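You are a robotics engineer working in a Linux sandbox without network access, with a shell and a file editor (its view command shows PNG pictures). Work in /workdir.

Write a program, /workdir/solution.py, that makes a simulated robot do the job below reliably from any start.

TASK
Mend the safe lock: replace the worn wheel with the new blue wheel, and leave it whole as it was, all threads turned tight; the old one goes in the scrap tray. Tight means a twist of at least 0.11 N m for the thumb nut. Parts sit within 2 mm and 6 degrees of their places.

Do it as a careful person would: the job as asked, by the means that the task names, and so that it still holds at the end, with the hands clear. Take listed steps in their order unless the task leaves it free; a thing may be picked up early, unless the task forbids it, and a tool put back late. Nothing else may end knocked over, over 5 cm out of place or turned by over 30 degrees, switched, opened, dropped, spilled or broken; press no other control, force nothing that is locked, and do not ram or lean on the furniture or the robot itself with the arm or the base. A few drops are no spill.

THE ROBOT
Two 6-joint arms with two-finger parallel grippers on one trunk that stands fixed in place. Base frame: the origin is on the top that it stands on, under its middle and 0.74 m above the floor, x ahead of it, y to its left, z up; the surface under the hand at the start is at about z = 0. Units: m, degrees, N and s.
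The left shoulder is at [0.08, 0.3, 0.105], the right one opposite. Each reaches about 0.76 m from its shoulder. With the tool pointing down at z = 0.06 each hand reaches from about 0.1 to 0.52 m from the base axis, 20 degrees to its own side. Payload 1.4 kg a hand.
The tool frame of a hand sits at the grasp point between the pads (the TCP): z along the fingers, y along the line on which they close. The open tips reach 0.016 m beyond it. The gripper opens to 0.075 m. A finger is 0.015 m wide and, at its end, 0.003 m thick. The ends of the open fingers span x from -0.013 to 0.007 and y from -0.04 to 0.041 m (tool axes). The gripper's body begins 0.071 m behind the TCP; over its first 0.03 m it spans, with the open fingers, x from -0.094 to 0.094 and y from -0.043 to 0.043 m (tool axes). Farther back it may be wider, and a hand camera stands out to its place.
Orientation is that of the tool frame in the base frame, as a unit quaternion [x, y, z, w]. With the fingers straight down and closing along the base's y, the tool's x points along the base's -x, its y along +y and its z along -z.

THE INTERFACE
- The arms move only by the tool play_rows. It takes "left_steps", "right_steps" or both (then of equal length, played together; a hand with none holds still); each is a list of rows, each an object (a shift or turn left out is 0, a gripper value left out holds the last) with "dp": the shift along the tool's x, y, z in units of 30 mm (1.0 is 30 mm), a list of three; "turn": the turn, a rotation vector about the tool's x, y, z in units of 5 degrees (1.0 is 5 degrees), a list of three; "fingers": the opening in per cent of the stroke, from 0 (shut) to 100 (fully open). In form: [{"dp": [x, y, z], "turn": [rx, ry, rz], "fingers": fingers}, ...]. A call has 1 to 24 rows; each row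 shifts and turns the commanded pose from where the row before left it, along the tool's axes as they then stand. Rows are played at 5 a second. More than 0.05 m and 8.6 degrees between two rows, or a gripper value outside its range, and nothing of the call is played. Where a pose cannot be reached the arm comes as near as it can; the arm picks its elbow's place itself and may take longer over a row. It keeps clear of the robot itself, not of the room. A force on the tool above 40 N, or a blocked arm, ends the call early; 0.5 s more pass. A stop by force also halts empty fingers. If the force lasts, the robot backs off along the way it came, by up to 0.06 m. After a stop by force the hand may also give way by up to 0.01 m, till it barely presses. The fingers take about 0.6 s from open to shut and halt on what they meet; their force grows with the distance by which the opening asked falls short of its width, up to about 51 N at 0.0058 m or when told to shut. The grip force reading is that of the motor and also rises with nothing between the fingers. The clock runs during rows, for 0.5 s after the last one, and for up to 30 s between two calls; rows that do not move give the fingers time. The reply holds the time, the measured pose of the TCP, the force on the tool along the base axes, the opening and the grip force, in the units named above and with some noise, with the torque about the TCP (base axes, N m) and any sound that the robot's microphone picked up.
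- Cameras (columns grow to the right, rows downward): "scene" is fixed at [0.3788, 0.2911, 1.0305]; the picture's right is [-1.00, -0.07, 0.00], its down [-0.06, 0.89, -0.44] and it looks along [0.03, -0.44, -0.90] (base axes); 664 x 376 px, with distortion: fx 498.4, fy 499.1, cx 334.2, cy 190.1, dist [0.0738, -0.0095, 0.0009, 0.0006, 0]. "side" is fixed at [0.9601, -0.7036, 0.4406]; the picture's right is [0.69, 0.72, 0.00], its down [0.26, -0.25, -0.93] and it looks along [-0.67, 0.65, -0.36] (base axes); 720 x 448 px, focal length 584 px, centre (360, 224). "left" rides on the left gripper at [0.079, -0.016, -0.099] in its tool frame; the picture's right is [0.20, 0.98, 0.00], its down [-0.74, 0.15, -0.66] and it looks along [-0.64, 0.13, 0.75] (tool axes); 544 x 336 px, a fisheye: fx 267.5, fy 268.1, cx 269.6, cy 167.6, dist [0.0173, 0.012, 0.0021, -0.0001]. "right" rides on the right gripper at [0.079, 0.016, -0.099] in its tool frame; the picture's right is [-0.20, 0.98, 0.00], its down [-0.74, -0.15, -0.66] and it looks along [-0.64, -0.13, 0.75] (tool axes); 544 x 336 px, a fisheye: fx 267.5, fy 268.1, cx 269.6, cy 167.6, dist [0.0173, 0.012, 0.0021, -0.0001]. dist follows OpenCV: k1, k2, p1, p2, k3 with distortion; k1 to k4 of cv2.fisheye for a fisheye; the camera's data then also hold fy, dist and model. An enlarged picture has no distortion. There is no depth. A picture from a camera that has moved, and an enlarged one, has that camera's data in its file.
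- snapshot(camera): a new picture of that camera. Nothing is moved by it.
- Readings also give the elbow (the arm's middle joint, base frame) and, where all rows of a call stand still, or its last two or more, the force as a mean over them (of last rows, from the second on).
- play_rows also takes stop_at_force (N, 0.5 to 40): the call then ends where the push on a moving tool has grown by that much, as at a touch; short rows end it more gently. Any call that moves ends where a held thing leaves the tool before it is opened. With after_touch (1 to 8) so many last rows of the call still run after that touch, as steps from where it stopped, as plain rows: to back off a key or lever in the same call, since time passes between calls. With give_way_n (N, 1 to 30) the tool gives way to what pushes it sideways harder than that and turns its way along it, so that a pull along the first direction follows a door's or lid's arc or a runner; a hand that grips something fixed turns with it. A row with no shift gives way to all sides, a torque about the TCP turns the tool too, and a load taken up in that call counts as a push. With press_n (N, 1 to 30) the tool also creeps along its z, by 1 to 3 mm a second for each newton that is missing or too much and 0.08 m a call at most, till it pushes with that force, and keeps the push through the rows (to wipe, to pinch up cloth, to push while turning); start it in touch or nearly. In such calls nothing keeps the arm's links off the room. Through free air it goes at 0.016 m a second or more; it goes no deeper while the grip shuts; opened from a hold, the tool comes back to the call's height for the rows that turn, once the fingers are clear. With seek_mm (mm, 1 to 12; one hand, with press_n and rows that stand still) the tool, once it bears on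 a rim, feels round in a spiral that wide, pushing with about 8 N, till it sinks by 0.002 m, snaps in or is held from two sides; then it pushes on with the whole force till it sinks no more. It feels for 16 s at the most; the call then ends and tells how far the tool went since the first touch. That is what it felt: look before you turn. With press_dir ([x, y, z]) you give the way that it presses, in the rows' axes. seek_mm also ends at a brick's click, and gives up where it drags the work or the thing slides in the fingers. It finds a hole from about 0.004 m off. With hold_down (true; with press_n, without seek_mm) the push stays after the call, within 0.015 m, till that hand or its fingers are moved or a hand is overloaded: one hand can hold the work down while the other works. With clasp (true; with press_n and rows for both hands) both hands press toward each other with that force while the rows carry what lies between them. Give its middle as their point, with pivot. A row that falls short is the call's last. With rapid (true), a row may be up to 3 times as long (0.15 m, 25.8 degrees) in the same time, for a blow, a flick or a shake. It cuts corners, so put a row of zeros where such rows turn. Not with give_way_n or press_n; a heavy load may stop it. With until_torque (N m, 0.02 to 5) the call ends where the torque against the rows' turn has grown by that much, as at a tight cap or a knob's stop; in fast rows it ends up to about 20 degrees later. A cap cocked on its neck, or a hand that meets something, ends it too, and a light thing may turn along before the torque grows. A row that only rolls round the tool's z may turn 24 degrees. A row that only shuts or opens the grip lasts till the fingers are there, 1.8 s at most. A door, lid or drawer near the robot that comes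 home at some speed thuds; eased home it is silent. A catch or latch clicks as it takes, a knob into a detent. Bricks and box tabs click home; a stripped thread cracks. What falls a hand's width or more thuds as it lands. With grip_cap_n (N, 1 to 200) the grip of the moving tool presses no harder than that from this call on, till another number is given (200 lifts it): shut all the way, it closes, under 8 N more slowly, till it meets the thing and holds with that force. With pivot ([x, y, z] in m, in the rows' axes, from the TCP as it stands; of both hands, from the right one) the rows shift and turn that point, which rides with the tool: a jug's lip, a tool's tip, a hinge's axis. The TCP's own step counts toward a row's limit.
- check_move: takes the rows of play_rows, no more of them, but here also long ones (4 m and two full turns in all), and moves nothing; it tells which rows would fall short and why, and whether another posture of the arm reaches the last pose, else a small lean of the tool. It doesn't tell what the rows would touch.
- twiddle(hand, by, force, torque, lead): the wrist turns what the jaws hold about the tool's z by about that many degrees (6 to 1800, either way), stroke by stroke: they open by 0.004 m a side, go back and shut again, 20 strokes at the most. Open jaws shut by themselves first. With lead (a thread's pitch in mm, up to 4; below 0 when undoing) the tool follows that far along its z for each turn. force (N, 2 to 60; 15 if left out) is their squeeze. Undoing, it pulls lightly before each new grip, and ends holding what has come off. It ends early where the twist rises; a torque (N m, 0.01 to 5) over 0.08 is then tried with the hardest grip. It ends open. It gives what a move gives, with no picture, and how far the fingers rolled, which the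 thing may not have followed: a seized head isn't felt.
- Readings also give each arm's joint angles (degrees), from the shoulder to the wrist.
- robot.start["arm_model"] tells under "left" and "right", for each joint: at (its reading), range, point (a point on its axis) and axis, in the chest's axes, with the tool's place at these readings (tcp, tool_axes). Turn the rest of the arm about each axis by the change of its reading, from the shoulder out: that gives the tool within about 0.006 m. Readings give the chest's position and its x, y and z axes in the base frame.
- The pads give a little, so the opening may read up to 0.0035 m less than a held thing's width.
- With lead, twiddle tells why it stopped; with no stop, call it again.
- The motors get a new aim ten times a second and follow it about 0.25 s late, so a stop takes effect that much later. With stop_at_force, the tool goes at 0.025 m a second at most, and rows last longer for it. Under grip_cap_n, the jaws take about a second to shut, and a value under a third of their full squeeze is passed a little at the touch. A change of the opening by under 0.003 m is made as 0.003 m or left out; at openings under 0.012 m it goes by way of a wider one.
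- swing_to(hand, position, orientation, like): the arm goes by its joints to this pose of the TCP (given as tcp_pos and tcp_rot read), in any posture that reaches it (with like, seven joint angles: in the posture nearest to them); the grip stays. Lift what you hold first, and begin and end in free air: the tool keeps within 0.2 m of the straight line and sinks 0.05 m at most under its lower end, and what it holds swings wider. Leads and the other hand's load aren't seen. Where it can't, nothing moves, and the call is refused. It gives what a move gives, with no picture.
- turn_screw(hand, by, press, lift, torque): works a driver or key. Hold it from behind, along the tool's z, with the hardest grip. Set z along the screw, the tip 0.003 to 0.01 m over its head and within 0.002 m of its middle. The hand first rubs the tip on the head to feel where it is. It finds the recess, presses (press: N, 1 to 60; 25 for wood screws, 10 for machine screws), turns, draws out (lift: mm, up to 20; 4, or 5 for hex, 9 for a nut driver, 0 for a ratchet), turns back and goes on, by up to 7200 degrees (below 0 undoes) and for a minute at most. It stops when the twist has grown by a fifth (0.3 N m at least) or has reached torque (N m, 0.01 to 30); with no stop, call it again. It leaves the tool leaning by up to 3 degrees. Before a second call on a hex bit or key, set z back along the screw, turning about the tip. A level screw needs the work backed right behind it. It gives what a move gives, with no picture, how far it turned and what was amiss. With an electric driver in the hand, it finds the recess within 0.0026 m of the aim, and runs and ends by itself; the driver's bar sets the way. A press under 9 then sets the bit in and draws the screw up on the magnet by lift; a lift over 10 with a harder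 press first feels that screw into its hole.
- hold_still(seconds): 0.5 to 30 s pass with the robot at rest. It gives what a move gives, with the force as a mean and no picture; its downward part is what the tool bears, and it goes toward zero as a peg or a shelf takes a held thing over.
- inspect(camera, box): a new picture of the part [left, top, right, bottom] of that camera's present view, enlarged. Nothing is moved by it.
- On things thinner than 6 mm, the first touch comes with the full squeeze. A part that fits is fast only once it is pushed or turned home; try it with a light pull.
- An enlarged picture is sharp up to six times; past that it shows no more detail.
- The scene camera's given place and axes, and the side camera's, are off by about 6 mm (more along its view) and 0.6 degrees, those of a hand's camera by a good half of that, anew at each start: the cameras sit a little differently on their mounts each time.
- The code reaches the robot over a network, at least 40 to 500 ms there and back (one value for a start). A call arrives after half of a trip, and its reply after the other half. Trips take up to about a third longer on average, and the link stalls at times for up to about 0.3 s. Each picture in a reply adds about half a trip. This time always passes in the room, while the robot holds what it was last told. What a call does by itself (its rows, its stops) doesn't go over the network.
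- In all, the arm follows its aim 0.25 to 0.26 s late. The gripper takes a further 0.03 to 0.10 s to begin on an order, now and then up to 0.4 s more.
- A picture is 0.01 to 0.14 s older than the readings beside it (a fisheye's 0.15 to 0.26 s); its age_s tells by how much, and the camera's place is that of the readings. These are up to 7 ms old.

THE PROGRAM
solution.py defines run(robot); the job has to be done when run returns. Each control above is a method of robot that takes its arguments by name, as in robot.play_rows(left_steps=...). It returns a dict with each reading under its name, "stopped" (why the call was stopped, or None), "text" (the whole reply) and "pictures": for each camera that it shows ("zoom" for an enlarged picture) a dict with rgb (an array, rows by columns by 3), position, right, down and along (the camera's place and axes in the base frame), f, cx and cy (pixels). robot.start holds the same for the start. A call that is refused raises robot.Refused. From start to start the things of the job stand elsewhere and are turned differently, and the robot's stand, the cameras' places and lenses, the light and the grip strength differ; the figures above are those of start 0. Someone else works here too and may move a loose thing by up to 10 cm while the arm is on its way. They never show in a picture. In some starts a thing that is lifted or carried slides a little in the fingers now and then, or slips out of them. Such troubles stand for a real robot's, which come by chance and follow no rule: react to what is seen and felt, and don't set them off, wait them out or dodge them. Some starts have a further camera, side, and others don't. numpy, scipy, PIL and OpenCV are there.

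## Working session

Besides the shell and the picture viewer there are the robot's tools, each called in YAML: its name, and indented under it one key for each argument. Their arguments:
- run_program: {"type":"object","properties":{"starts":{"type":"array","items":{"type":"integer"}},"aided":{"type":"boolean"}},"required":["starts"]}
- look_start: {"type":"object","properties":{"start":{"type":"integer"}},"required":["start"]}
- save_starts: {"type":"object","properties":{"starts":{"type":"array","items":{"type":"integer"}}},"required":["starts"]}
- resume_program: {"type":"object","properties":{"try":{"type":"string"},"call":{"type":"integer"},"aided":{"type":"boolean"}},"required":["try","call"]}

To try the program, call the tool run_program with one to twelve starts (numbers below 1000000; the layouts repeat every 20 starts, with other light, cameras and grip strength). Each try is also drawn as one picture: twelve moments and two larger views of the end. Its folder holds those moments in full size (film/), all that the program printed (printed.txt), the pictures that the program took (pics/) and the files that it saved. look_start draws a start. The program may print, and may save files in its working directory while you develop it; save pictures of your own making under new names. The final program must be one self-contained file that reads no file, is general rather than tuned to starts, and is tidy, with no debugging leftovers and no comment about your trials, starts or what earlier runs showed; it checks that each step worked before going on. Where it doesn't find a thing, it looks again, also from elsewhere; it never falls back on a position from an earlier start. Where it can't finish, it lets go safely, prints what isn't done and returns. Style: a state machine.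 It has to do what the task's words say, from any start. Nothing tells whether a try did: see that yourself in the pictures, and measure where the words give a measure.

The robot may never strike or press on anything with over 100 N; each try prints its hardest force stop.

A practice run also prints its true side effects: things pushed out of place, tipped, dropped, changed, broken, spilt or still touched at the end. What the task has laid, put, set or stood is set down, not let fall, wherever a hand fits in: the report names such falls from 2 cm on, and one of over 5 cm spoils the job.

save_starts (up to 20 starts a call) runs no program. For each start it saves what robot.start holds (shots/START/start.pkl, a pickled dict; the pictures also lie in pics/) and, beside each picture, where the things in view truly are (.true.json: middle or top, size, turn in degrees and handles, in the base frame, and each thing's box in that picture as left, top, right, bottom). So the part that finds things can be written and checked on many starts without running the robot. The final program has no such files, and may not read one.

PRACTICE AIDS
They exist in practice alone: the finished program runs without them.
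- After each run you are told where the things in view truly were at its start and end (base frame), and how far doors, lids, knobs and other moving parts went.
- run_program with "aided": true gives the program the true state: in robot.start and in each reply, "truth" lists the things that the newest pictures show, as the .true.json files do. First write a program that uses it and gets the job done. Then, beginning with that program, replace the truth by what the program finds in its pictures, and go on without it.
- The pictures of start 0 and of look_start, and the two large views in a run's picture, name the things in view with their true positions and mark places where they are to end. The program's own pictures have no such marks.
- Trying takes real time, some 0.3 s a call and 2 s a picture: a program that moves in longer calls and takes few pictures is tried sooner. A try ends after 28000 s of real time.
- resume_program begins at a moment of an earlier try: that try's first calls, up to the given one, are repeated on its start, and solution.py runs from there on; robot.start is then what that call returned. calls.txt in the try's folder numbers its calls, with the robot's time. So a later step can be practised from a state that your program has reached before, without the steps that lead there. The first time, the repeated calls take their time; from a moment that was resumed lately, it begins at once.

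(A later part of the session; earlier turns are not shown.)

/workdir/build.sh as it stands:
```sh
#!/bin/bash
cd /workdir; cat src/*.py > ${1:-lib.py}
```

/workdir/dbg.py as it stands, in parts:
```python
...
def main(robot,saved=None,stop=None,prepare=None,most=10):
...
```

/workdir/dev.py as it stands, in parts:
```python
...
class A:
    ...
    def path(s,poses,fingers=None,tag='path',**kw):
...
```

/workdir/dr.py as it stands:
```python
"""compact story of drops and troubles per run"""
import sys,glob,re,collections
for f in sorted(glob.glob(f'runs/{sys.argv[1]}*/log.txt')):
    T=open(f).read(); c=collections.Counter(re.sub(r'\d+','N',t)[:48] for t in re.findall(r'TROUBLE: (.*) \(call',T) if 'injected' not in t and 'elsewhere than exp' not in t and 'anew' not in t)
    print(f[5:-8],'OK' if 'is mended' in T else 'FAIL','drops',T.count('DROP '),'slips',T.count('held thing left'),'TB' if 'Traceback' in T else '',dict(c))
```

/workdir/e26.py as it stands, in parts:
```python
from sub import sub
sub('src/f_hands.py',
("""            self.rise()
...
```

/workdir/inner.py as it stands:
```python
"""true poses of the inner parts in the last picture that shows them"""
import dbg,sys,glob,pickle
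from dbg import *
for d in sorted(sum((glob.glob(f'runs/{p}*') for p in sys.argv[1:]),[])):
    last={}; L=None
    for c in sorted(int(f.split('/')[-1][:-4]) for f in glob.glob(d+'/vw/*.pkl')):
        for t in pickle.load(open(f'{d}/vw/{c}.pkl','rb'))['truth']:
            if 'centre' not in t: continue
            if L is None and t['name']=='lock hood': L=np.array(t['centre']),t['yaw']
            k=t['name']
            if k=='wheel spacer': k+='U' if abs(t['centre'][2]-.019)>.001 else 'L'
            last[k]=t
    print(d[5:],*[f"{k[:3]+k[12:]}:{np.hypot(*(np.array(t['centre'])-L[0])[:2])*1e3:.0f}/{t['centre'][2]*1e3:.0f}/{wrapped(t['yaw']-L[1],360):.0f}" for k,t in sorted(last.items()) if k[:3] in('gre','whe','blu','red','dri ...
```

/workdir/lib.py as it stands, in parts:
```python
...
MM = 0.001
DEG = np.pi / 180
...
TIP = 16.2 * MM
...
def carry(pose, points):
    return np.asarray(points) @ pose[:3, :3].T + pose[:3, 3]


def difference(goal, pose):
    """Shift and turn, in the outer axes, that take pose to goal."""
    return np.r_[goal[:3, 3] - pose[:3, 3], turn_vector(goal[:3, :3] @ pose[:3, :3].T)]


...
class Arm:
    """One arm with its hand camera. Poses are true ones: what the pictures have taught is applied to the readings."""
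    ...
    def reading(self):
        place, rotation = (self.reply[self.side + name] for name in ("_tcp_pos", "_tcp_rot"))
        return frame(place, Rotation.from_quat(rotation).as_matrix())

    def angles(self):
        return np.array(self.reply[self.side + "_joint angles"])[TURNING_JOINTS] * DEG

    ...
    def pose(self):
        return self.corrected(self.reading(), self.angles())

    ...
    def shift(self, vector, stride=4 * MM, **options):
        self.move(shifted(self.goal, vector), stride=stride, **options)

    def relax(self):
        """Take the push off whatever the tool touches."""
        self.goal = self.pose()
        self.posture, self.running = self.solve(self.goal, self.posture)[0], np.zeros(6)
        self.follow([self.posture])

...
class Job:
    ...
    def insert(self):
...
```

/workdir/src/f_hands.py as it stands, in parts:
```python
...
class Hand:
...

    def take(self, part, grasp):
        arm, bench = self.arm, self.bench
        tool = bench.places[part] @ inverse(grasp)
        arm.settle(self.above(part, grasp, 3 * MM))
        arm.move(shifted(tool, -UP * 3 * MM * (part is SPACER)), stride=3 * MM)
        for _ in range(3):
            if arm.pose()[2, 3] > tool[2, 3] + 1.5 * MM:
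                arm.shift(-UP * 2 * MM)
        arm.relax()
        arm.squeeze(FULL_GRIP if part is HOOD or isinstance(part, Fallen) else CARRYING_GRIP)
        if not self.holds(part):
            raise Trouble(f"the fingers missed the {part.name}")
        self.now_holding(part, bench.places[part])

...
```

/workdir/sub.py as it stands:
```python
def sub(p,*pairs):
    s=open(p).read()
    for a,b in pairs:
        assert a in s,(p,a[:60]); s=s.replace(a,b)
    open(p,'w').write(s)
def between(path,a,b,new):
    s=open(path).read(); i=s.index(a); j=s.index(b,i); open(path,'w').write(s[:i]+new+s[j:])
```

run_program:
  starts: [400,401,402,403,404,405,406,407,408,409,415,416]
  aided: true

```text
start 400: the program ran to its end; ended at 1634 s after 1112 calls; force stops 0; side effects: none; picture: runs/067_start400/film.png
truly, at the start (base frame, m): blue wheel middle [0.15, -0.1, 0.016], turned 0.0 degrees; lock hood middle [0.37, -0.05, 0.03], turned 0.0 degrees; thumb nut middle [0.328, -0.05, 0.058], turned 0.0 degrees; thumb nut middle [0.412, -0.05, 0.058], turned 0.0 degrees; scrap top [0.67, -0.08, 0.004], turned 0.0 degrees; leaflet middle [0.374, 0.134, 0.133], turned -8.0 degrees; scrap tray middle [0.67, -0.08, 0.015], turned 0.0 degrees
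truly, at the end (base frame, m): blue wheel middle [0.37, -0.05, 0.025], turned 0.0 degrees; lock hood middle [0.37, -0.05, 0.03], turned 1.0 degrees; thumb nut middle [0.328, -0.05, 0.058], turned 52.0 degrees; thumb nut middle [0.412, -0.05, 0.058], turned 50.0 degrees; worn wheel middle [0.657, -0.085, 0.008], turned 19.0 degrees; scrap top [0.67, -0.08, 0.004], turned 0.0 degrees; leaflet middle [0.374, 0.134, 0.133], turned -8.0 degrees
TROUBLE: the bolt-side thumb nut has to be taken anew (call 856)
END t 1634.3 calls 1111

start 401: the program ran to its end; ended at 1529 s after 955 calls; force stops 0; side effects: none; picture: runs/067_start401/film.png
truly, at the start (base frame, m): blue wheel middle [0.25, 0.3, 0.016], turned -90.0 degrees; lock hood middle [0.3, 0.08, 0.03], turned -90.0 degrees; thumb nut middle [0.3, 0.122, 0.058], turned -90.0 degrees; thumb nut middle [0.3, 0.038, 0.058], turned -90.0 degrees; scrap top [0.27, -0.22, 0.004], turned -90.0 degrees; scrap tray middle [0.27, -0.22, 0.015], turned -90.0 degrees; leaflet middle [0.554, -0.043, 0.133], turned -80.0 degrees; relocker box middle [0.66, -0.42, 0.035], turned -90.0 degrees; dial ring box middle [0.66, 0.56, 0.055], turned -89.0 degrees
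truly, at the end (base frame, m): blue wheel middle [0.3, 0.08, 0.025], turned -90.0 degrees; lock hood middle [0.3, 0.081, 0.03], turned -90.0 degrees; thumb nut middle [0.3, 0.122, 0.058], turned 6.0 degrees; thumb nut middle [0.3, 0.038, 0.058], turned 3.0 degrees; worn wheel middle [0.261, -0.201, 0.008], turned -67.0 degrees; scrap top [0.27, -0.22, 0.004], turned -90.0 degrees; scrap tray middle [0.27, -0.22, 0.015], turned -90.0 degrees; leaflet middle [0.554, -0.043, 0.133], turned -80.0 degrees; relocker box middle [0.66, -0.42, 0.035], turned -90.0 degrees
TROUBLE: the arm ended 141 mm from its aim: stopped in row 7 (left hand): the held thing left the tool; the commanded pose is now 
TROUBLE: the worn wheel lay elsewhere than expected (call 412)
END t 1528.1 calls 954

start 402: the program ran to its end; ended at 1665 s after 953 calls; force stops 0; side effects: none; picture: runs/067_start402/film.png
truly, at the start (base frame, m): blue wheel middle [0.25, 0.301, 0.016], turned -95.0 degrees; lock hood middle [0.3, 0.08, 0.03], turned -90.0 degrees; thumb nut middle [0.3, 0.122, 0.058], turned -90.0 degrees; thumb nut middle [0.3, 0.038, 0.058], turned -90.0 degrees; scrap top [0.27, -0.22, 0.004], turned -90.0 degrees; scrap tray middle [0.27, -0.22, 0.015], turned -90.0 degrees; leaflet middle [0.515, 0.112, 0.133], turned -70.0 degrees; relocker box middle [0.66, -0.42, 0.035], turned -90.0 degrees; dial ring box middle [0.66, 0.56, 0.055], turned -89.0 degrees
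truly, at the end (base frame, m): blue wheel middle [0.3, 0.08, 0.025], turned -90.0 degrees; lock hood middle [0.3, 0.081, 0.03], turned -90.0 degrees; thumb nut middle [0.3, 0.122, 0.058], turned 4.0 degrees; thumb nut middle [0.3, 0.038, 0.058], turned 3.0 degrees; worn wheel middle [0.262, -0.202, 0.008], turned -67.0 degrees; scrap top [0.27, -0.22, 0.004], turned -90.0 degrees; scrap tray middle [0.27, -0.22, 0.015], turned -90.0 degrees; relocker box middle [0.66, -0.42, 0.035], turned -90.0 degrees; leaflet middle [0.515, 0.112, 0.133], turned -70.0 degrees
END t 1663.8 calls 952

start 403: the program ran to its end; ended at 1700 s after 1016 calls; force stops 0; side effects: none; picture: runs/067_start403/film.png
truly, at the start (base frame, m): blue wheel middle [0.25, 0.3, 0.016], turned -90.0 degrees; lock hood middle [0.3, 0.08, 0.03], turned -90.0 degrees; thumb nut middle [0.3, 0.122, 0.058], turned -90.0 degrees; thumb nut middle [0.3, 0.038, 0.058], turned -90.0 degrees; scrap top [0.27, -0.22, 0.004], turned -90.0 degrees; scrap tray middle [0.27, -0.22, 0.015], turned -90.0 degrees; leaflet middle [0.581, 0.097, 0.133], turned -89.0 degrees; relocker box middle [0.66, -0.42, 0.035], turned -90.0 degrees; dial ring box middle [0.66, 0.56, 0.055], turned -89.0 degrees
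truly, at the end (base frame, m): blue wheel middle [0.3, 0.08, 0.025], turned -89.0 degrees; lock hood middle [0.3, 0.081, 0.03], turned -90.0 degrees; thumb nut middle [0.3, 0.122, 0.058], turned 0.0 degrees; thumb nut middle [0.3, 0.038, 0.058], turned 6.0 degrees; worn wheel middle [0.264, -0.202, 0.008], turned -69.0 degrees; scrap top [0.27, -0.22, 0.004], turned -90.0 degrees; scrap tray middle [0.27, -0.22, 0.015], turned -90.0 degrees; leaflet middle [0.581, 0.097, 0.133], turned -89.0 degrees; relocker box middle [0.66, -0.42, 0.035], turned -90.0 degrees
TROUBLE: the arm ended 23 mm from its aim: stopped in row 8 (left hand): the held thing left the tool; the commanded pose is now t
TROUBLE: the drive cam lay elsewhere than expected (call 575)
END t 1699.8 calls 1015

start 404: the program ran to its end; ended at 1617 s after 999 calls; force stops 0; side effects: none; picture: runs/067_start404/film.png
truly, at the start (base frame, m): blue wheel middle [0.25, 0.3, 0.016], turned -90.0 degrees; lock hood middle [0.3, 0.08, 0.03], turned -90.0 degrees; thumb nut middle [0.3, 0.122, 0.058], turned -90.0 degrees; thumb nut middle [0.3, 0.038, 0.058], turned -90.0 degrees; scrap top [0.27, -0.22, 0.004], turned -90.0 degrees; leaflet middle [0.504, 0.157, 0.133], turned -85.0 degrees; scrap tray middle [0.27, -0.22, 0.015], turned -90.0 degrees; relocker box middle [0.66, -0.42, 0.035], turned -90.0 degrees; dial ring box middle [0.66, 0.56, 0.055], turned -89.0 degrees
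truly, at the end (base frame, m): blue wheel middle [0.3, 0.08, 0.025], turned -89.0 degrees; lock hood middle [0.3, 0.08, 0.03], turned -90.0 degrees; thumb nut middle [0.3, 0.122, 0.058], turned -36.0 degrees; thumb nut middle [0.3, 0.038, 0.058], turned -45.0 degrees; worn wheel middle [0.264, -0.204, 0.008], turned -69.0 degrees; scrap top [0.27, -0.22, 0.004], turned -90.0 degrees; leaflet middle [0.504, 0.157, 0.133], turned -85.0 degrees; scrap tray middle [0.27, -0.22, 0.015], turned -90.0 degrees; relocker box middle [0.66, -0.42, 0.035], turned -90.0 degrees
TROUBLE: the hood lay elsewhere than expected (call 570)
TROUBLE: the arm ended 37 mm from its aim: stopped in row 7 (left hand): the held thing left the tool; the commanded pose is now t
TROUBLE: the bolt-side thumb nut lay elsewhere than expected (call 801)
END t 1616.6 calls 998

start 405: the program ran to its end; ended at 1409 s after 990 calls; force stops 0; side effects: none; picture: runs/067_start405/film.png
truly, at the start (base frame, m): blue wheel middle [0.25, 0.3, 0.016], turned -90.0 degrees; lock hood middle [0.3, 0.08, 0.03], turned -90.0 degrees; thumb nut middle [0.3, 0.122, 0.058], turned -90.0 degrees; thumb nut middle [0.3, 0.038, 0.058], turned -90.0 degrees; scrap top [0.27, -0.22, 0.004], turned -90.0 degrees; leaflet middle [0.497, 0.198, 0.133], turned -84.0 degrees; scrap tray middle [0.27, -0.22, 0.015], turned -90.0 degrees; relocker box middle [0.66, -0.42, 0.035], turned -90.0 degrees; dial ring box middle [0.66, 0.56, 0.055], turned -89.0 degrees
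truly, at the end (base frame, m): blue wheel middle [0.3, 0.08, 0.025], turned -89.0 degrees; lock hood middle [0.3, 0.08, 0.03], turned -90.0 degrees; thumb nut middle [0.3, 0.122, 0.058], turned -37.0 degrees; thumb nut middle [0.3, 0.038, 0.058], turned -49.0 degrees; worn wheel middle [0.262, -0.203, 0.008], turned -69.0 degrees; scrap top [0.27, -0.22, 0.004], turned -90.0 degrees; leaflet middle [0.497, 0.198, 0.133], turned -84.0 degrees; scrap tray middle [0.27, -0.22, 0.015], turned -90.0 degrees; relocker box middle [0.66, -0.42, 0.035], turned -90.0 degrees
END t 1408.5 calls 989

start 406: the program ran to its end; ended at 1767 s after 978 calls; force stops 0; side effects: none; picture: runs/067_start406/film.png
truly, at the start (base frame, m): blue wheel middle [0.1, -0.05, 0.016], turned 0.0 degrees; lock hood middle [0.32, 0.0, 0.03], turned 0.0 degrees; thumb nut middle [0.278, 0.0, 0.058], turned 0.0 degrees; thumb nut middle [0.362, 0.0, 0.058], turned 0.0 degrees; scrap top [0.62, -0.03, 0.004], turned 0.0 degrees; leaflet middle [0.434, 0.201, 0.133], turned 14.0 degrees; scrap tray middle [0.62, -0.03, 0.015], turned 0.0 degrees
truly, at the end (base frame, m): blue wheel middle [0.32, 0.0, 0.025], turned -1.0 degrees; lock hood middle [0.321, 0.0, 0.03], turned 0.0 degrees; thumb nut middle [0.278, 0.0, 0.058], turned 52.0 degrees; thumb nut middle [0.362, 0.0, 0.058], turned 56.0 degrees; worn wheel middle [0.603, -0.042, 0.008], turned 26.0 degrees; scrap top [0.62, -0.031, 0.004], turned 0.0 degrees; leaflet middle [0.434, 0.201, 0.133], turned 14.0 degrees
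END t 1766.6 calls 977

start 407: the program ran to its end; ended at 1492 s after 1002 calls; force stops 0; side effects: none; picture: runs/067_start407/film.png
truly, at the start (base frame, m): blue wheel middle [0.25, 0.3, 0.016], turned -90.0 degrees; lock hood middle [0.3, 0.08, 0.03], turned -90.0 degrees; thumb nut middle [0.3, 0.122, 0.058], turned -90.0 degrees; thumb nut middle [0.3, 0.038, 0.058], turned -90.0 degrees; scrap top [0.27, -0.22, 0.004], turned -90.0 degrees; scrap tray middle [0.27, -0.22, 0.015], turned -90.0 degrees; leaflet middle [0.568, 0.126, 0.133], turned -74.0 degrees; relocker box middle [0.66, -0.42, 0.035], turned -90.0 degrees; dial ring box middle [0.66, 0.56, 0.055], turned -89.0 degrees
truly, at the end (base frame, m): blue wheel middle [0.3, 0.08, 0.025], turned -90.0 degrees; lock hood middle [0.301, 0.08, 0.03], turned -90.0 degrees; thumb nut middle [0.3, 0.122, 0.058], turned -48.0 degrees; thumb nut middle [0.3, 0.038, 0.058], turned -44.0 degrees; worn wheel middle [0.266, -0.204, 0.008], turned -69.0 degrees; scrap top [0.27, -0.22, 0.004], turned -90.0 degrees; scrap tray middle [0.27, -0.22, 0.015], turned -90.0 degrees; leaflet middle [0.568, 0.126, 0.133], turned -74.0 degrees; relocker box middle [0.66, -0.42, 0.035], turned -90.0 degrees
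TROUBLE: the hood sticks on its way down (call 605)
TROUBLE: the hood sticks on its way down (call 622)
END t 1491.8 calls 1001

start 408: the program ran to its end; ended at 1656 s after 947 calls; force stops 0; side effects: none; picture: runs/067_start408/film.png
truly, at the start (base frame, m): blue wheel middle [0.25, 0.3, 0.016], turned -90.0 degrees; lock hood middle [0.3, 0.08, 0.03], turned -90.0 degrees; thumb nut middle [0.3, 0.122, 0.058], turned -90.0 degrees; thumb nut middle [0.3, 0.038, 0.058], turned -90.0 degrees; scrap top [0.27, -0.22, 0.004], turned -90.0 degrees; leaflet middle [0.532, 0.163, 0.133], turned -99.0 degrees; scrap tray middle [0.27, -0.22, 0.015], turned -90.0 degrees; relocker box middle [0.66, -0.42, 0.035], turned -90.0 degrees; dial ring box middle [0.66, 0.56, 0.055], turned -89.0 degrees
truly, at the end (base frame, m): blue wheel middle [0.3, 0.08, 0.025], turned -90.0 degrees; lock hood middle [0.3, 0.081, 0.03], turned -90.0 degrees; thumb nut middle [0.3, 0.122, 0.058], turned -34.0 degrees; thumb nut middle [0.3, 0.038, 0.058], turned 3.0 degrees; worn wheel middle [0.264, -0.203, 0.008], turned -68.0 degrees; scrap top [0.27, -0.22, 0.004], turned -90.0 degrees; scrap tray middle [0.27, -0.22, 0.015], turned -90.0 degrees; leaflet middle [0.532, 0.163, 0.133], turned -99.0 degrees; relocker box middle [0.66, -0.42, 0.035], turned -90.0 degrees
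END t 1655.5 calls 946

start 409: the program ran to its end; ended at 1607 s after 963 calls; force stops 0; side effects: none; picture: runs/067_start409/film.png
truly, at the start (base frame, m): blue wheel middle [0.25, 0.3, 0.016], turned -90.0 degrees; lock hood middle [0.3, 0.08, 0.03], turned -90.0 degrees; thumb nut middle [0.3, 0.122, 0.058], turned -90.0 degrees; thumb nut middle [0.3, 0.038, 0.058], turned -90.0 degrees; scrap top [0.27, -0.22, 0.004], turned -90.0 degrees; scrap tray middle [0.27, -0.22, 0.015], turned -90.0 degrees; relocker box middle [0.66, -0.42, 0.035], turned -90.0 degrees; leaflet middle [0.626, 0.044, 0.133], turned -93.0 degrees; dial ring box middle [0.66, 0.56, 0.055], turned -89.0 degrees
truly, at the end (base frame, m): blue wheel middle [0.3, 0.08, 0.025], turned -90.0 degrees; lock hood middle [0.3, 0.08, 0.03], turned -90.0 degrees; thumb nut middle [0.3, 0.122, 0.058], turned -39.0 degrees; thumb nut middle [0.3, 0.038, 0.058], turned -41.0 degrees; worn wheel middle [0.263, -0.202, 0.008], turned -65.0 degrees; scrap top [0.27, -0.22, 0.004], turned -90.0 degrees; scrap tray middle [0.27, -0.22, 0.015], turned -90.0 degrees; relocker box middle [0.66, -0.42, 0.035], turned -90.0 degrees; leaflet middle [0.626, 0.044, 0.133], turned -93.0 degrees
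END t 1606.5 calls 962

start 415: the program ran to its end; ended at 1562 s after 1007 calls; force stops 0; side effects: none; picture: runs/067_start415/film.png
truly, at the start (base frame, m): blue wheel middle [0.53, 0.389, 0.016], turned -135.0 degrees; lock hood middle [0.41, 0.198, 0.03], turned -135.0 degrees; thumb nut middle [0.44, 0.228, 0.058], turned -135.0 degrees; thumb nut middle [0.38, 0.168, 0.058], turned -135.0 degrees; scrap top [0.177, 0.007, 0.004], turned -135.0 degrees; relocker box middle [0.311, -0.41, 0.035], turned -135.0 degrees; leaflet middle [0.626, 0.041, 0.133], turned -155.0 degrees; scrap tray middle [0.177, 0.007, 0.015], turned -135.0 degrees
truly, at the end (base frame, m): lock hood middle [0.411, 0.199, 0.03], turned -135.0 degrees; thumb nut middle [0.44, 0.228, 0.058], turned -45.0 degrees; thumb nut middle [0.38, 0.168, 0.058], turned -44.0 degrees; worn wheel middle [0.17, 0.027, 0.008], turned 111.0 degrees; scrap top [0.177, 0.007, 0.004], turned -135.0 degrees; relocker box middle [0.311, -0.41, 0.035], turned -135.0 degrees; scrap tray middle [0.177, 0.007, 0.015], turned -135.0 degrees; leaflet middle [0.626, 0.041, 0.133], turned -155.0 degrees
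END t 1562.0 calls 1006

start 416: the program ran to its end; ended at 1612 s after 1038 calls; force stops 0; side effects: none; picture: runs/067_start416/film.png
truly, at the start (base frame, m): blue wheel middle [0.53, 0.389, 0.016], turned -135.0 degrees; lock hood middle [0.41, 0.198, 0.03], turned -135.0 degrees; thumb nut middle [0.44, 0.228, 0.058], turned -135.0 degrees; thumb nut middle [0.38, 0.168, 0.058], turned -135.0 degrees; scrap top [0.177, 0.007, 0.004], turned -135.0 degrees; relocker box middle [0.311, -0.41, 0.035], turned -135.0 degrees; leaflet middle [0.593, 0.109, 0.133], turned -143.0 degrees; scrap tray middle [0.177, 0.007, 0.015], turned -135.0 degrees
truly, at the end (base frame, m): blue wheel middle [0.41, 0.198, 0.025], turned -135.0 degrees; lock hood middle [0.411, 0.198, 0.03], turned -135.0 degrees; thumb nut middle [0.44, 0.228, 0.058], turned -85.0 degrees; thumb nut middle [0.38, 0.168, 0.058], turned -88.0 degrees; worn wheel middle [0.167, 0.027, 0.008], turned 113.0 degrees; scrap top [0.177, 0.007, 0.004], turned -135.0 degrees; relocker box middle [0.311, -0.41, 0.035], turned -135.0 degrees; scrap tray middle [0.177, 0.007, 0.015], turned -135.0 degrees; leaflet middle [0.593, 0.109, 0.133], turned -143.0 degrees
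TROUBLE: the fingers missed the blue wheel (call 436)
END t 1611.9 calls 1037
```

```bash
cd /workdir; python3 dr.py 067; python3 inner.py 067; for s in 401 402 405 415; do echo "== $s"; grep -E "turned with|YAW" runs/067_start$s/log.txt | cut -c1-150; done
```

```text
067_start400 OK drops 0 slips 1  {'the arm ended N mm from its aim: stopped in row ': 1}
067_start401 OK drops 0 slips 1  {'the arm ended N mm from its aim: stopped in row ': 1}
067_start402 OK drops 0 slips 0  {}
067_start403 OK drops 0 slips 1  {'the arm ended N mm from its aim: stopped in row ': 1}
067_start404 OK drops 0 slips 1  {'the arm ended N mm from its aim: stopped in row ': 1}
067_start405 OK drops 0 slips 0  {}
067_start406 OK drops 0 slips 0  {}
067_start407 OK drops 0 slips 1  {'the hood sticks on its way down': 2, 'the arm ended N mm from its aim: stopped in row ': 1}
067_start408 OK drops 0 slips 0  {}
067_start409 OK drops 0 slips 1  {'the arm ended N mm from its aim: stopped in row ': 1}
067_start415 OK drops 0 slips 0  {}
067_start416 OK drops 0 slips 2  {'the fingers missed the blue wheel': 1, 'the arm ended N mm from its aim: stopped in row ': 2}
067_start400 blu:0/25/0 dri:0/44/0 gre:0/14/0 loc:0/30/1 red:0/37/0 wheL:0/19/0 wheU:0/31/1
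067_start401 blu:0/25/0 dri:0/44/1 gre:0/14/0 loc:1/30/0 red:0/37/0 wheL:0/19/0 wheU:0/31/-13
067_start402 blu:0/25/0 dri:0/44/1 gre:0/14/0 loc:1/30/0 red:0/37/0 wheL:1/19/0 wheU:0/31/0
067_start403 blu:0/25/1 dri:0/44/0 gre:0/14/0 loc:1/30/0 red:0/37/0 wheL:0/19/0 wheU:0/31/0
067_start404 blu:0/25/1 dri:0/44/0 gre:0/14/0 loc:0/30/0 red:0/37/0 wheL:0/19/0 wheU:0/31/0
067_start405 blu:0/25/1 dri:0/44/0 gre:0/14/0 loc:0/30/0 red:0/37/0 wheL:0/19/0 wheU:1/31/-1
067_start406 blu:0/25/-1 dri:0/44/-1 gre:0/14/0 loc:1/30/0 red:0/37/0 wheL:0/19/0 wheU:0/31/-1
067_start407 blu:0/25/0 dri:1/44/1 gre:0/14/0 loc:1/30/0 red:0/37/0 wheL:0/19/0 wheU:1/31/-1
067_start408 blu:0/25/0 dri:1/44/0 gre:0/14/0 loc:1/30/0 red:0/37/0 wheL:0/19/0 wheU:1/31/0
067_start409 blu:0/25/0 dri:0/44/1 gre:0/14/0 loc:0/30/0 red:0/37/0 wheL:0/19/0 wheU:0/31/0
067_start415 blu:0/25/1 dri:0/44/0 gre:0/14/0 loc:1/30/0 red:0/37/0 wheL:0/19/0 wheU:0/31/0
067_start416 blu:0/25/0 dri:0/44/0 gre:0/14/0 loc:1/30/0 red:0/37/0 wheL:0/19/0 wheU:1/31/0
== 401
0.08,0.19,0.23,0.3,0.28,0.2,0.09,0.21,0.29,0.2,YAW [19.0]
outer thumb nut: turned with 0.17 N m in the mean, 0.27 at the most
0.13,0.14,0.16,0.27,0.33,0.25,0.15,0.11,0.41,0.27,YAW [19.0, 4.0]
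bolt-side thumb nut: turned with 0.19 N m in the mean, 0.38 at the most
0.24,0.31,0.27,0.14,0.17,0.29,0.28,0.19,0.09,0.29,YAW [6.0, 4.0]
outer thumb nut: turned with 0.19 N m in the mean, 0.28 at the most
0.35,0.28,0.16,0.14,0.27,0.28,0.18,0.11,0.38,0.27,YAW [6.0, 3.0]
bolt-side thumb nut: turned with 0.21 N m in the mean, 0.34 at the most
== 402
0.15,0.12,0.2,0.3,0.32,0.23,0.15,0.14,0.3,0.27,YAW [16.0]
outer thumb nut: turned with 0.17 N m in the mean, 0.27 at the most
0.13,0.1,0.25,0.25,0.31,0.26,0.2,0.09,0.29,0.29,YAW [16.0, 5.0]
bolt-side thumb nut: turned with 0.19 N m in the mean, 0.28 at the most
0.29,0.34,0.33,0.27,0.13,0.18,0.28,0.22,0.07,0.14,YAW [4.0, 5.0]
outer thumb nut: turned with 0.20 N m in the mean, 0.32 at the most
0.27,0.26,0.2,0.08,0.25,0.27,0.17,0.08,0.21,0.35,YAW [4.0, 3.0]
bolt-side thumb nut: turned with 0.19 N m in the mean, 0.32 at the most
== 405
0.26,0.2,0.19,0.19,0.32,0.34,0.25,0.1,0.24,0.32,YAW [-20.0]
outer thumb nut: turned with 0.20 N m in the mean, 0.30 at the most
0.2,0.28,0.43,0.4,0.31,0.14,0.37,0.32,0.25,0.15,YAW [-20.0, -46.0]
bolt-side thumb nut: turned with 0.24 N m in the mean, 0.39 at the most
0.19,0.28,0.36,0.39,0.37,0.21,0.22,0.35,0.3,0.19,YAW [-37.0, -46.0]
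outer thumb nut: turned with 0.24 N m in the mean, 0.35 at the most
0.27,0.14,0.25,0.47,0.39,0.19,0.09,0.37,0.35,0.27,YAW [-37.0, -49.0]
bolt-side thumb nut: turned with 0.23 N m in the mean, 0.42 at the most
== 415
0.24,0.36,0.08,0.05,0.19,0.31,0.25,0.12,0.14,0.24,YAW [-29.0]
outer thumb nut: turned with 0.18 N m in the mean, 0.34 at the most
0.24,0.27,0.22,0.14,0.13,0.3,0.32,0.19,0.08,0.26,YAW [-29.0, -43.0]
bolt-side thumb nut: turned with 0.17 N m in the mean, 0.28 at the most
0.14,0.19,0.27,0.42,0.26,0.1,0.09,0.23,0.21,0.18,YAW [-45.0, -43.0]
outer thumb nut: turned with 0.16 N m in the mean, 0.38 at the most
0.07,0.25,0.26,0.13,0.05,0.23,0.27,0.16,0.09,0.29,YAW [-45.0, -44.0]
bolt-side thumb nut: turned with 0.14 N m in the mean, 0.24 at the most
```

```bash
cd /workdir; awk '/\[approach hood\]/{n++} n>=2' runs/067_start407/log.txt | awk '/\[approach outer/{exit} 1' | cut -c1-170; echo; grep -B12 -A6 "fingers missed the blue" runs/067_start416/log.txt | cut -c1-170
```

```text
[approach hood] t=813 call=572 cpu=37
    see hood Arm True 1.00/181x6  [166.8 -46.6   1.3] y-90.6 t0 d [-0.5  0.1 -1.3] <lock h [173. -35.  22.] y-90.0 t0> #577
[pick hood] t=820 call=577 cpu=39
    see hood Arm True 0.99/180x6  [167.7 -47.4   0.7] y-90.4 t0 d [ 0.9 -0.8 -0.6] <lock h [173. -35.  22.] y-90.0 t0> #580
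    grip 58.0 57.8 tips [167.9 -45.5  21.6] h -90 tilt 1 F [1.0, -1.0, 0.2]
    held 0.94/133  [ 1.3 -0.  -1.  -0.  -0.4 -0.1] #586
[insert hood] t=834 call=586 cpu=40
    grip 58.2 57.8 tips [296.   72.1  89.5] h -90 tilt 1 F [-0.7, -0.9, -1.8]
    lock 1.00/67  [-0.5 -0.6 -0.6  0.   0.  -0. ] held-seat [-0.7 -0.9 62.  -0.2  0.3  0. ] #594
    held 0.96/135  [ 0. -0. -0.  0. -0.  0.] #595
    lower drift [ 1.1 -0.4  0. ] [5.1 7. ] short -6.3 at [294.7  69.8  17.7] F [0.0, -1.3, -0.3]
    lower [9.7 4. ] short 5.9 at [294.8  69.5  13.9] F [1.9, -1.6, 7.6]
    held 0.95/134  [-0.   0.   0.  -0.  -0.1  0. ] #604
    lower [5.9 6. ] short 5.6 at [294.9  69.5  13.6] F [-0.6, -0.6, 8.0]
TROUBLE: the hood sticks on its way down (call 605)
[recover hood] t=860 call=605 cpu=40
[insert hood] t=865 call=608 cpu=40
    grip 57.7 57.8 tips [294.6  70.9  89.6] h -90 tilt 1 F [0.0, -0.4, -1.0]
    UNSETTLED 611 q [ 48.7  16.4  88.8  71.5  87.1 -42.3] droop [-0.1 -0.3 -0.2  0.2  0.  -0. ]
       lag [ 0.1 -0.5 -0.1  0.3  0.1 -0. ] miss [ 0.6 -0.6 -2.9]
    lock 1.00/70  [0.3 0.4 0.  0.  0.  0.1] held-seat [ 1.4 -0.7 62.3  0.1  0.1  0.2] #612
    held 0.96/136  [-0. -0.  0.  0. -0. -0.] #613
    lower drift [ 1.1 -0.4  0. ] [5.5 7. ] short -6.8 at [294.5  70.   17.2] F [0.4, 0.9, -2.1]
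    lower [9.2 4. ] short 5.8 at [294.9  70.   13.8] F [0.7, -0.4, 8.7]
    held 0.96/135  [ 0. -0. -0.  0. -0.  0.] #621
    lower [5.8 6. ] short 5.6 at [294.9  70.   13.6] F [2.1, -0.8, 10.0]
TROUBLE: the hood sticks on its way down (call 622)
[recover hood] t=883 call=622 cpu=41
[insert hood] t=888 call=625 cpu=41
    grip 58.2 57.8 tips [295.2  70.1  92.3] h -90 tilt 1 F [1.2, -0.1, -0.8]
    lock 1.00/70  [ 0.2  0.1 -0.1  0.   0.  -0. ] held-seat [ 1.2 -0.4 63.4 -0.1  0.2  0.1] #630
    held 0.96/135  [-0.  0. -0. -0. -0. -0.] #631
    lower drift [ 1.1 -0.4  0. ] [5.4 7. ] short -6.6 at [294.7  70.7  17.4] F [0.2, -0.6, -0.4]
    lower [9.4 4. ] short -1.1 at [294.8  70.5   6.9] F [1.1, -1.0, 3.5]
[check_seat hood] t=915 call=643 cpu=41
    lock 0.85/315  [-1.1  0.1  0.9 -0.1 -0.6 -0.1] #645
    see hood Arm True 0.90/161x6  [296.4  69.4   7.8] y-90.8 t0 d [ 0.4 -0.2 -0.2] <lock h [301.  80.  30.] y-90.0 t0> #646
hood: fitted

[scrap worn wheel] t=610 call=406 cpu=19
    see scrap tra Arm True 0.91/129x6  [178.5   6.2   3.9] y-135.5 t0 d [-4.4 -3.   3.9] <scrap  [177.   7.  15.] y-135.0 t0> #411
    grip 53.4 44.9 tips [169.3  23.9  20.6] h -67 tilt 1 F [-0.1, 0.2, 0.3]
    lower [8. 3.] short -3.3 at [169.2  24.    8.6] F [-0.1, 0.1, 1.2]
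    lower [8. 3.] short 5.2 at [168.8  23.7   5.8] F [1.8, -1.3, 9.0]
    see worn whee Arm True 0.91/159 n-0.5 [168.3  26.3   6.7] y112.7 t0 d [-0.6  1.2  0.9] <worn w [167.  27.   8.] y113.0 t0> #420
worn wheel: put in the scrap tray
[approach blue wheel] t=630 call=420 cpu=20
    see blue whee Arm True 0.97/168 n0.5 [536.1 391.   11.4] y-134.7 t0 d [ 0.2  2.3 -0.6] <blue w [530. 389.  16.] y-135.0 t0> #425
[pick blue wheel] t=639 call=425 cpu=21
    see blue whee Arm True 0.97/169 n0.0 [535.6 390.8  11.5] y-134.7 t0 d [-0.4 -0.2  0.1] <blue w [530. 389.  16.] y-135.0 t0> #429
    grip 0.0 0.0 tips [539.9 393.2  20.8] h 45 tilt 7 F [-0.3, 0.1, -0.2]
TROUBLE: the fingers missed the blue wheel (call 436)
[recover blue wheel] t=659 call=436 cpu=22
[approach blue wheel] t=664 call=439 cpu=22
    see blue whee Arm True 0.96/167 n0.0 [535.1 390.7  11.7] y-134.7 t0 d [-0.5 -0.2  0.2] <blue w [530. 390.  16.] y-135.0 t0> #441
[pick blue wheel] t=665 call=441 cpu=23
    see blue whee Arm True 0.98/171 n0.0 [534.8 391.4  11.5] y-134.7 t0 d [-0.2  0.8 -0.2] <blue w [530. 390.  16.] y-135.0 t0> #446
    grip 15.0 45.4 tips [535.1 392.1  16.1] h 45 tilt 6 F [1.9, 1.6, 0.4]
```

```bash
cd /workdir; grep -c "sticks on its way" runs/0[456]*/log.txt runs/0[46]*/printed.txt 2>/dev/null | grep -v ":0" | grep -v "runs/06[2-9].*printed" | tr '\n' ' '; echo; grep -c "missed the blue" runs/0[456]*/log.txt | grep -v ":0" | tr '\n' ' '; cat > solution.py <<'EOF'
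import sys; sys.path.insert(0,'/workdir')
import dbg
from lib import *
def run(robot):
    play0=Arm.play
    def play(a,aims,opening=None,**o):
        play0(a,aims,opening,**o)
        print('   P',len(aims),'goal',carry(a.goal,(0,0,TIP))/MM,'is',carry(a.pose(),(0,0,TIP))/MM,'aim-read',difference(a.aim,a.reading())[:3]/MM,'q',a.angles()/DEG,'post',a.posture/DEG,'run',a.running,'F',a.reply[a.side+'_force'])
    Arm.play=play
    dbg.main(robot,saved='/workdir/runs/067_start416/st/425.pkl',stop=lambda job,name:name=='insert')
EOF
```

```text
runs/055_start256/log.txt:1 runs/067_start407/log.txt:2 runs/047_start208/printed.txt:1 runs/047_start214/printed.txt:2 
runs/052_start236/log.txt:1 runs/067_start416/log.txt:1 
```

resume_program:
  try: "067_start416"
  call: 425
  aided: true

```text
start 416: the program ran to its end; ended at 681 s after 28 calls; force stops 0; side effects: sl blue is still touched; picture: runs/068_start416/film.png
truly, at the start (base frame, m): blue wheel middle [0.53, 0.389, 0.016], turned -135.0 degrees; lock hood middle [0.41, 0.198, 0.03], turned -135.0 degrees; thumb nut middle [0.44, 0.228, 0.058], turned -135.0 degrees; thumb nut middle [0.38, 0.168, 0.058], turned -135.0 degrees; scrap top [0.177, 0.007, 0.004], turned -135.0 degrees; relocker box middle [0.311, -0.41, 0.035], turned -135.0 degrees; leaflet middle [0.593, 0.109, 0.133], turned -143.0 degrees; scrap tray middle [0.177, 0.007, 0.015], turned -135.0 degrees
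truly, at the end (base frame, m): green wheel middle [0.41, 0.198, 0.014], turned -135.0 degrees; wheel spacer middle [0.41, 0.198, 0.019], turned -135.0 degrees; blue wheel middle [0.532, 0.388, 0.077], turned -130.0 degrees; wheel spacer middle [0.423, 0.328, 0.002], turned -135.0 degrees; red wheel middle [0.312, 0.101, 0.004], turned -135.0 degrees; drive cam middle [0.336, 0.307, 0.004], turned -135.0 degrees; lock hood middle [0.228, 0.185, 0.022], turned -135.0 degrees; thumb nut middle [0.35, 0.262, 0.007], turned -53.0 degrees; thumb nut middle [0.386, 0.295, 0.007], turned -55.0 degrees; worn wheel middle [0.167, 0.027, 0.008], turned 113.0 degrees; scrap top [0.177, 0.007, 0.004], turned -135.0 degrees; relocker box middle [0.311, -0.41, 0.035], turned -135.0 degrees; leaflet middle [0.593, 0.109, 0.133], turned -143.0 degrees; scrap tray middle [0.177, 0.007, 0.015], turned -135.0 degrees
TROUBLE: the fingers missed the blue wheel (call 437)
END t 680.2 calls 452
```

```bash
cd /workdir; cut -c1-230 runs/068_start416/log.txt | head -42
```

```text
[pick blue wheel] t=640 call=426 cpu=1
   P 5 goal [536.1 391.   35.1] is [533.7 389.4  28.7] aim-read [ 3.9  2.3 12.7] q [-13.   58.4  35.   81.3  92.8  38.4] post [-13.1  57.7  34.8  81.2  92.8  38.2] run [-1.  -1.   1.  -1.  -1.  -0.7] F [-0.4, 0.0, -0.7]
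   P 6 goal [536.1 391.   27.1] is [535.1 389.9  22.7] aim-read [ 0.8  1.6 -3.8] q [-13.   57.   39.   78.1  92.9  38.3] post [-13.1  56.9  38.1  78.7  92.8  38.2] run [-1.  1.  1. -1. -1. -1.] F [-1.0, 0.0, 0.4]
   P 6 goal [536.1 391.   27.1] is [536.5 390.4  27.6] aim-read [-0.   1.5 -7. ] q [-13.   57.1  37.8  78.8  92.9  38.6] post [-13.1  56.9  38.1  78.7  92.8  38.2] run [-1.  1.  1. -1. -1. -1.] F [-2.7, -1.2, 0.6]
    see blue whee Arm True 0.98/170 n0.0 [535.5 391.   11.5] y-134.7 t0 d [-0.6  0.   0. ] <blue w [530. 389.  16.] y-135.0 t0> #430
   P 6 goal [535.5 391.   22.1] is [533.9 391.1  21. ] aim-read [ 1.6  1.1 -5.5] q [-13.1  56.5  40.4  77.1  92.9  38.1] post [-13.1  56.3  40.4  77.   92.8  38.2] run [-1.  1.  1. -1. -1. -1.] F [-0.9, -0.6, -0.5]
   P 6 goal [535.5 391.   22.1] is [536.1 391.   22.9] aim-read [ 0.2  1.2 -7. ] q [-13.1  56.5  39.9  77.2  93.   38.2] post [-13.1  56.3  40.4  77.   92.8  38.2] run [-1.  1.  1. -1. -1. -1.] F [0.8, 0.3, 0.6]
   P 3 goal [535.5 391.   13.6] is [537.7 391.7  19.4] aim-read [0.7 1.  2.2] q [-13.2  56.5  40.7  76.1  92.7  38. ] post [-13.1  55.9  43.1  74.7  92.8  38.2] run [-1. -1.  1. -1. -1. -1.] F [2.5, 0.9, 1.1]
   P 1 goal [535.5 391.   11.6] is [537.9 392.   18.3] aim-read [0.5 0.7 1.2] q [-13.3  56.5  40.9  75.8  92.7  38. ] post [-13.1  55.9  43.7  74.2  92.8  38.2] run [-1. -1.  1. -1. -1. -1.] F [3.0, 0.9, 0.7]
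   P 1 goal [535.5 391.    9.6] is [537.6 392.1  15.1] aim-read [0.8 0.6 2.5] q [-13.2  56.5  41.6  75.3  92.7  38. ] post [-13.1  55.8  44.2  73.7  92.8  38.2] run [-1. -1.  1. -1. -1. -1.] F [3.5, 1.0, 1.8]
   P 1 goal [537.6 392.1  15.1] is [538.9 390.9  18.4] aim-read [-0.1  1.8 -1.4] q [-13.   56.6  40.8  75.7  92.9  38.1] post [-13.2  56.5  41.8  75.2  92.7  38.1] run [0. 0. 0. 0. 0. 0.] F [-7.9, -2.7, -1.2]
   P 1 goal [537.6 392.1  15.1] is [540.8 392.8  19.8] aim-read [-1.9 -0.2 -2.8] q [-13.2  56.9  39.8  76.   92.8  38.1] post [-13.2  56.5  41.8  75.2  92.7  38.1] run [0. 0. 0. 0. 0. 0.] F [1.5, 0.6, 1.8]
    grip 0.0 0.0 tips [540.8 392.8  19.8] h 45 tilt 7 F [1.5, 0.6, 1.8]
TROUBLE: the fingers missed the blue wheel (call 437)
[recover blue wheel] t=659 call=437 cpu=2
   P 1 goal [537.6 392.1  15.1] is [538.4 393.1  19.8] aim-read [ 0.3 -0.4 -2.7] q [-13.2  56.9  39.9  76.5  93.   38. ] post [-13.2  56.5  41.8  75.2  92.7  38.1] run [0. 0. 0. 0. 0. 0.] F [-5.3, -0.7, -1.0]
   P 10 goal [537.6 392.1  80. ] is [545.2 391.8  77.4] aim-read [-8.2  0.4  7.7] q [-13.1  56.9  26.3  86.2  93.7  44.3] post [-13.3  55.7  28.   87.   93.8  44.1] run [-0.5 -1.  -1.   1.  -1.  -1. ] F [5.3, 2.1, 0.3]
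[approach blue wheel] t=664 call=440 cpu=2
   P 2 goal [535.5 391.   80. ] is [536.4 392.3  79.5] aim-read [-1.9 -1.7  6.8] q [-13.3  55.8  28.   86.4  92.7  38.2] post [-13.2  55.7  28.   86.6  92.7  38.4] run [-0.7 -1.   1.   1.  -1.  -1. ] F [2.2, 0.3, -0.6]
    see blue whee Arm True 0.97/168 n-0.5 [536.9 390.3  12.2] y-135.2 t0 d [ 1.4 -0.7  0.7] <blue w [531. 388.  16.] y-135.0 t0> #442
[pick blue wheel] t=665 call=442 cpu=3
   P 5 goal [536.9 390.3  35.8] is [536.6 390.   30.7] aim-read [ 2.2 -1.1 11.3] q [-13.   60.1  31.4  83.1  92.7  37.8] post [-13.   58.3  33.5  81.9  92.8  37.8] run [ 0.6 -1.   1.  -1.  -0.4 -1. ] F [3.5, 1.3, 1.3]
   P 6 goal [536.9 390.3  27.8] is [537.1 389.   27.7] aim-read [-0.2  1.8 -8.1] q [-12.8  57.9  36.2  79.8  93.   38.2] post [-13.   57.4  37.   79.3  92.8  37.8] run [-1.  1.  1. -1. -1. -1.] F [1.2, 0.1, 0.9]
    see blue whee Arm True 0.98/171 n0.0 [536.1 390.4  11.5] y-135.2 t0 d [-0.8  0.1 -0.7] <blue w [531. 388.  16.] y-135.0 t0> #445
   P 6 goal [536.1 390.4  22.2] is [535.8 390.1  21.2] aim-read [ 0.2  1.2 -7.3] q [-13.   56.6  40.1  77.   92.9  37.9] post [-13.   56.6  39.9  77.2  92.8  37.8] run [-1.  1.  1. -1. -1. -1.] F [1.6, -0.2, 1.3]
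   P 3 goal [536.1 390.4  13.7] is [536.8 390.6  17.5] aim-read [1.5 1.3 2.8] q [-13.1  56.6  40.9  76.   92.7  37.7] post [-13.   56.2  42.6  74.9  92.8  37.8] run [-1. -1.  1. -1. -1. -1.] F [-1.2, 0.2, 0.3]
   P 1 goal [536.1 390.4  11.7] is [536.6 390.8  14.5] aim-read [1.7 1.2 3.8] q [-13.1  56.6  41.6  75.5  92.6  37.6] post [-13.   56.1  43.2  74.4  92.8  37.8] run [-1. -1.  1. -1. -1. -1.] F [1.0, -0.3, 0.1]
   P 1 goal [536.6 390.8  14.5] is [536.7 391.1  15.9] aim-read [ 0.5  0.1 -0.7] q [-13.1  56.7  41.1  75.8  92.7  37.6] post [-13.1  56.4  42.1  75.2  92.7  37.7] run [0. 0. 0. 0. 0. 0.] F [-1.6, -1.1, -0.7]
   P 1 goal [536.6 390.8  14.5] is [536.7 391.1  16.3] aim-read [ 0.5  0.1 -1.1] q [-13.1  56.7  41.   75.9  92.8  37.6] post [-13.1  56.4  42.1  75.2  92.7  37.7] run [0. 0. 0. 0. 0. 0.] F [-1.8, 0.3, -0.2]
    grip 15.5 45.4 tips [536.7 391.1  16.3] h 45 tilt 6 F [-1.8, 0.3, -0.2]
   P 9 goal [536.6 390.8  84.8] is [537.9 391.7  78.9] aim-read [-2.  -0.4 12.6] q [-13.3  55.7  28.3  86.4  93.2  42. ] post [-13.2  55.1  28.   87.   93.3  42. ] run [-0.7 -1.  -1.   1.  -1.  -1. ] F [2.3, 0.2, -1.2]
    held 0.95/149 n0.0 [ 1.3  0.1 -0.8 -0.6 -0.2  0. ] #452
[insert blue wheel] t=680 call=452 cpu=4
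END t 680.2 calls 452
<green  [410. 198.  14.] y-135.0 t0> <wheel  [410. 198.  19.] y-135.0 t0> <blue w [532. 388.  77.] y-130.0 t3> <wheel  [423. 328.   2.] y-135.0 t0> <red wh [312. 101.   4.] y-135.0 t0> <drive  [336. 307.   4.] y-135.0 t0> <lock h 
```

```bash
cd /workdir; cat > e27.py <<'EOF'
from sub import sub
sub('src/f_hands.py',
("""    def take(self, part, grasp):
""","""    def sink_to(self, level):
        \"\"\"Push on a little where the tool has stayed over that level; tells how low it got.\"\"\"
        for _ in range(3):
            if self.arm.pose()[2, 3] > level:
                self.arm.shift(-UP * 2 * MM)
        return self.arm.pose()[2, 3]

    def take(self, part, grasp):
"""),
("""        for _ in range(3):
            if arm.pose()[2, 3] > tool[2, 3] + 1.5 * MM:
                arm.shift(-UP * 2 * MM)
        arm.relax()
""","""        reached = self.sink_to(tool[2, 3] + 1.5 * MM)
        arm.relax()
        self.sink_to(max(reached + 0.7 * MM, tool[2, 3] + 1.5 * MM))
"""))
EOF
python3 e27.py; ./build.sh
```

```text
(no output)
```

resume_program:
  try: "067_start416"
  call: 425
  aided: true

```text
start 416: the program ran to its end; ended at 667 s after 17 calls; force stops 0; side effects: sl blue is still touched; picture: runs/069_start416/film.png
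truly, at the start (base frame, m): blue wheel middle [0.53, 0.389, 0.016], turned -135.0 degrees; lock hood middle [0.41, 0.198, 0.03], turned -135.0 degrees; thumb nut middle [0.44, 0.228, 0.058], turned -135.0 degrees; thumb nut middle [0.38, 0.168, 0.058], turned -135.0 degrees; scrap top [0.177, 0.007, 0.004], turned -135.0 degrees; relocker box middle [0.311, -0.41, 0.035], turned -135.0 degrees; leaflet middle [0.593, 0.109, 0.133], turned -143.0 degrees; scrap tray middle [0.177, 0.007, 0.015], turned -135.0 degrees
truly, at the end (base frame, m): green wheel middle [0.41, 0.198, 0.014], turned -135.0 degrees; wheel spacer middle [0.41, 0.198, 0.019], turned -135.0 degrees; blue wheel middle [0.533, 0.39, 0.088], turned -134.0 degrees; wheel spacer middle [0.423, 0.328, 0.002], turned -135.0 degrees; red wheel middle [0.312, 0.101, 0.004], turned -135.0 degrees; drive cam middle [0.336, 0.307, 0.004], turned -135.0 degrees; lock hood middle [0.228, 0.185, 0.022], turned -135.0 degrees; thumb nut middle [0.35, 0.262, 0.007], turned -53.0 degrees; thumb nut middle [0.386, 0.295, 0.007], turned -55.0 degrees; worn wheel middle [0.167, 0.027, 0.008], turned 113.0 degrees; scrap top [0.177, 0.007, 0.004], turned -135.0 degrees; relocker box middle [0.311, -0.41, 0.035], turned -135.0 degrees; leaflet middle [0.593, 0.109, 0.133], turned -143.0 degrees; scrap tray middle [0.177, 0.007, 0.015], turned -135.0 degrees
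END t 665.3 calls 441
```

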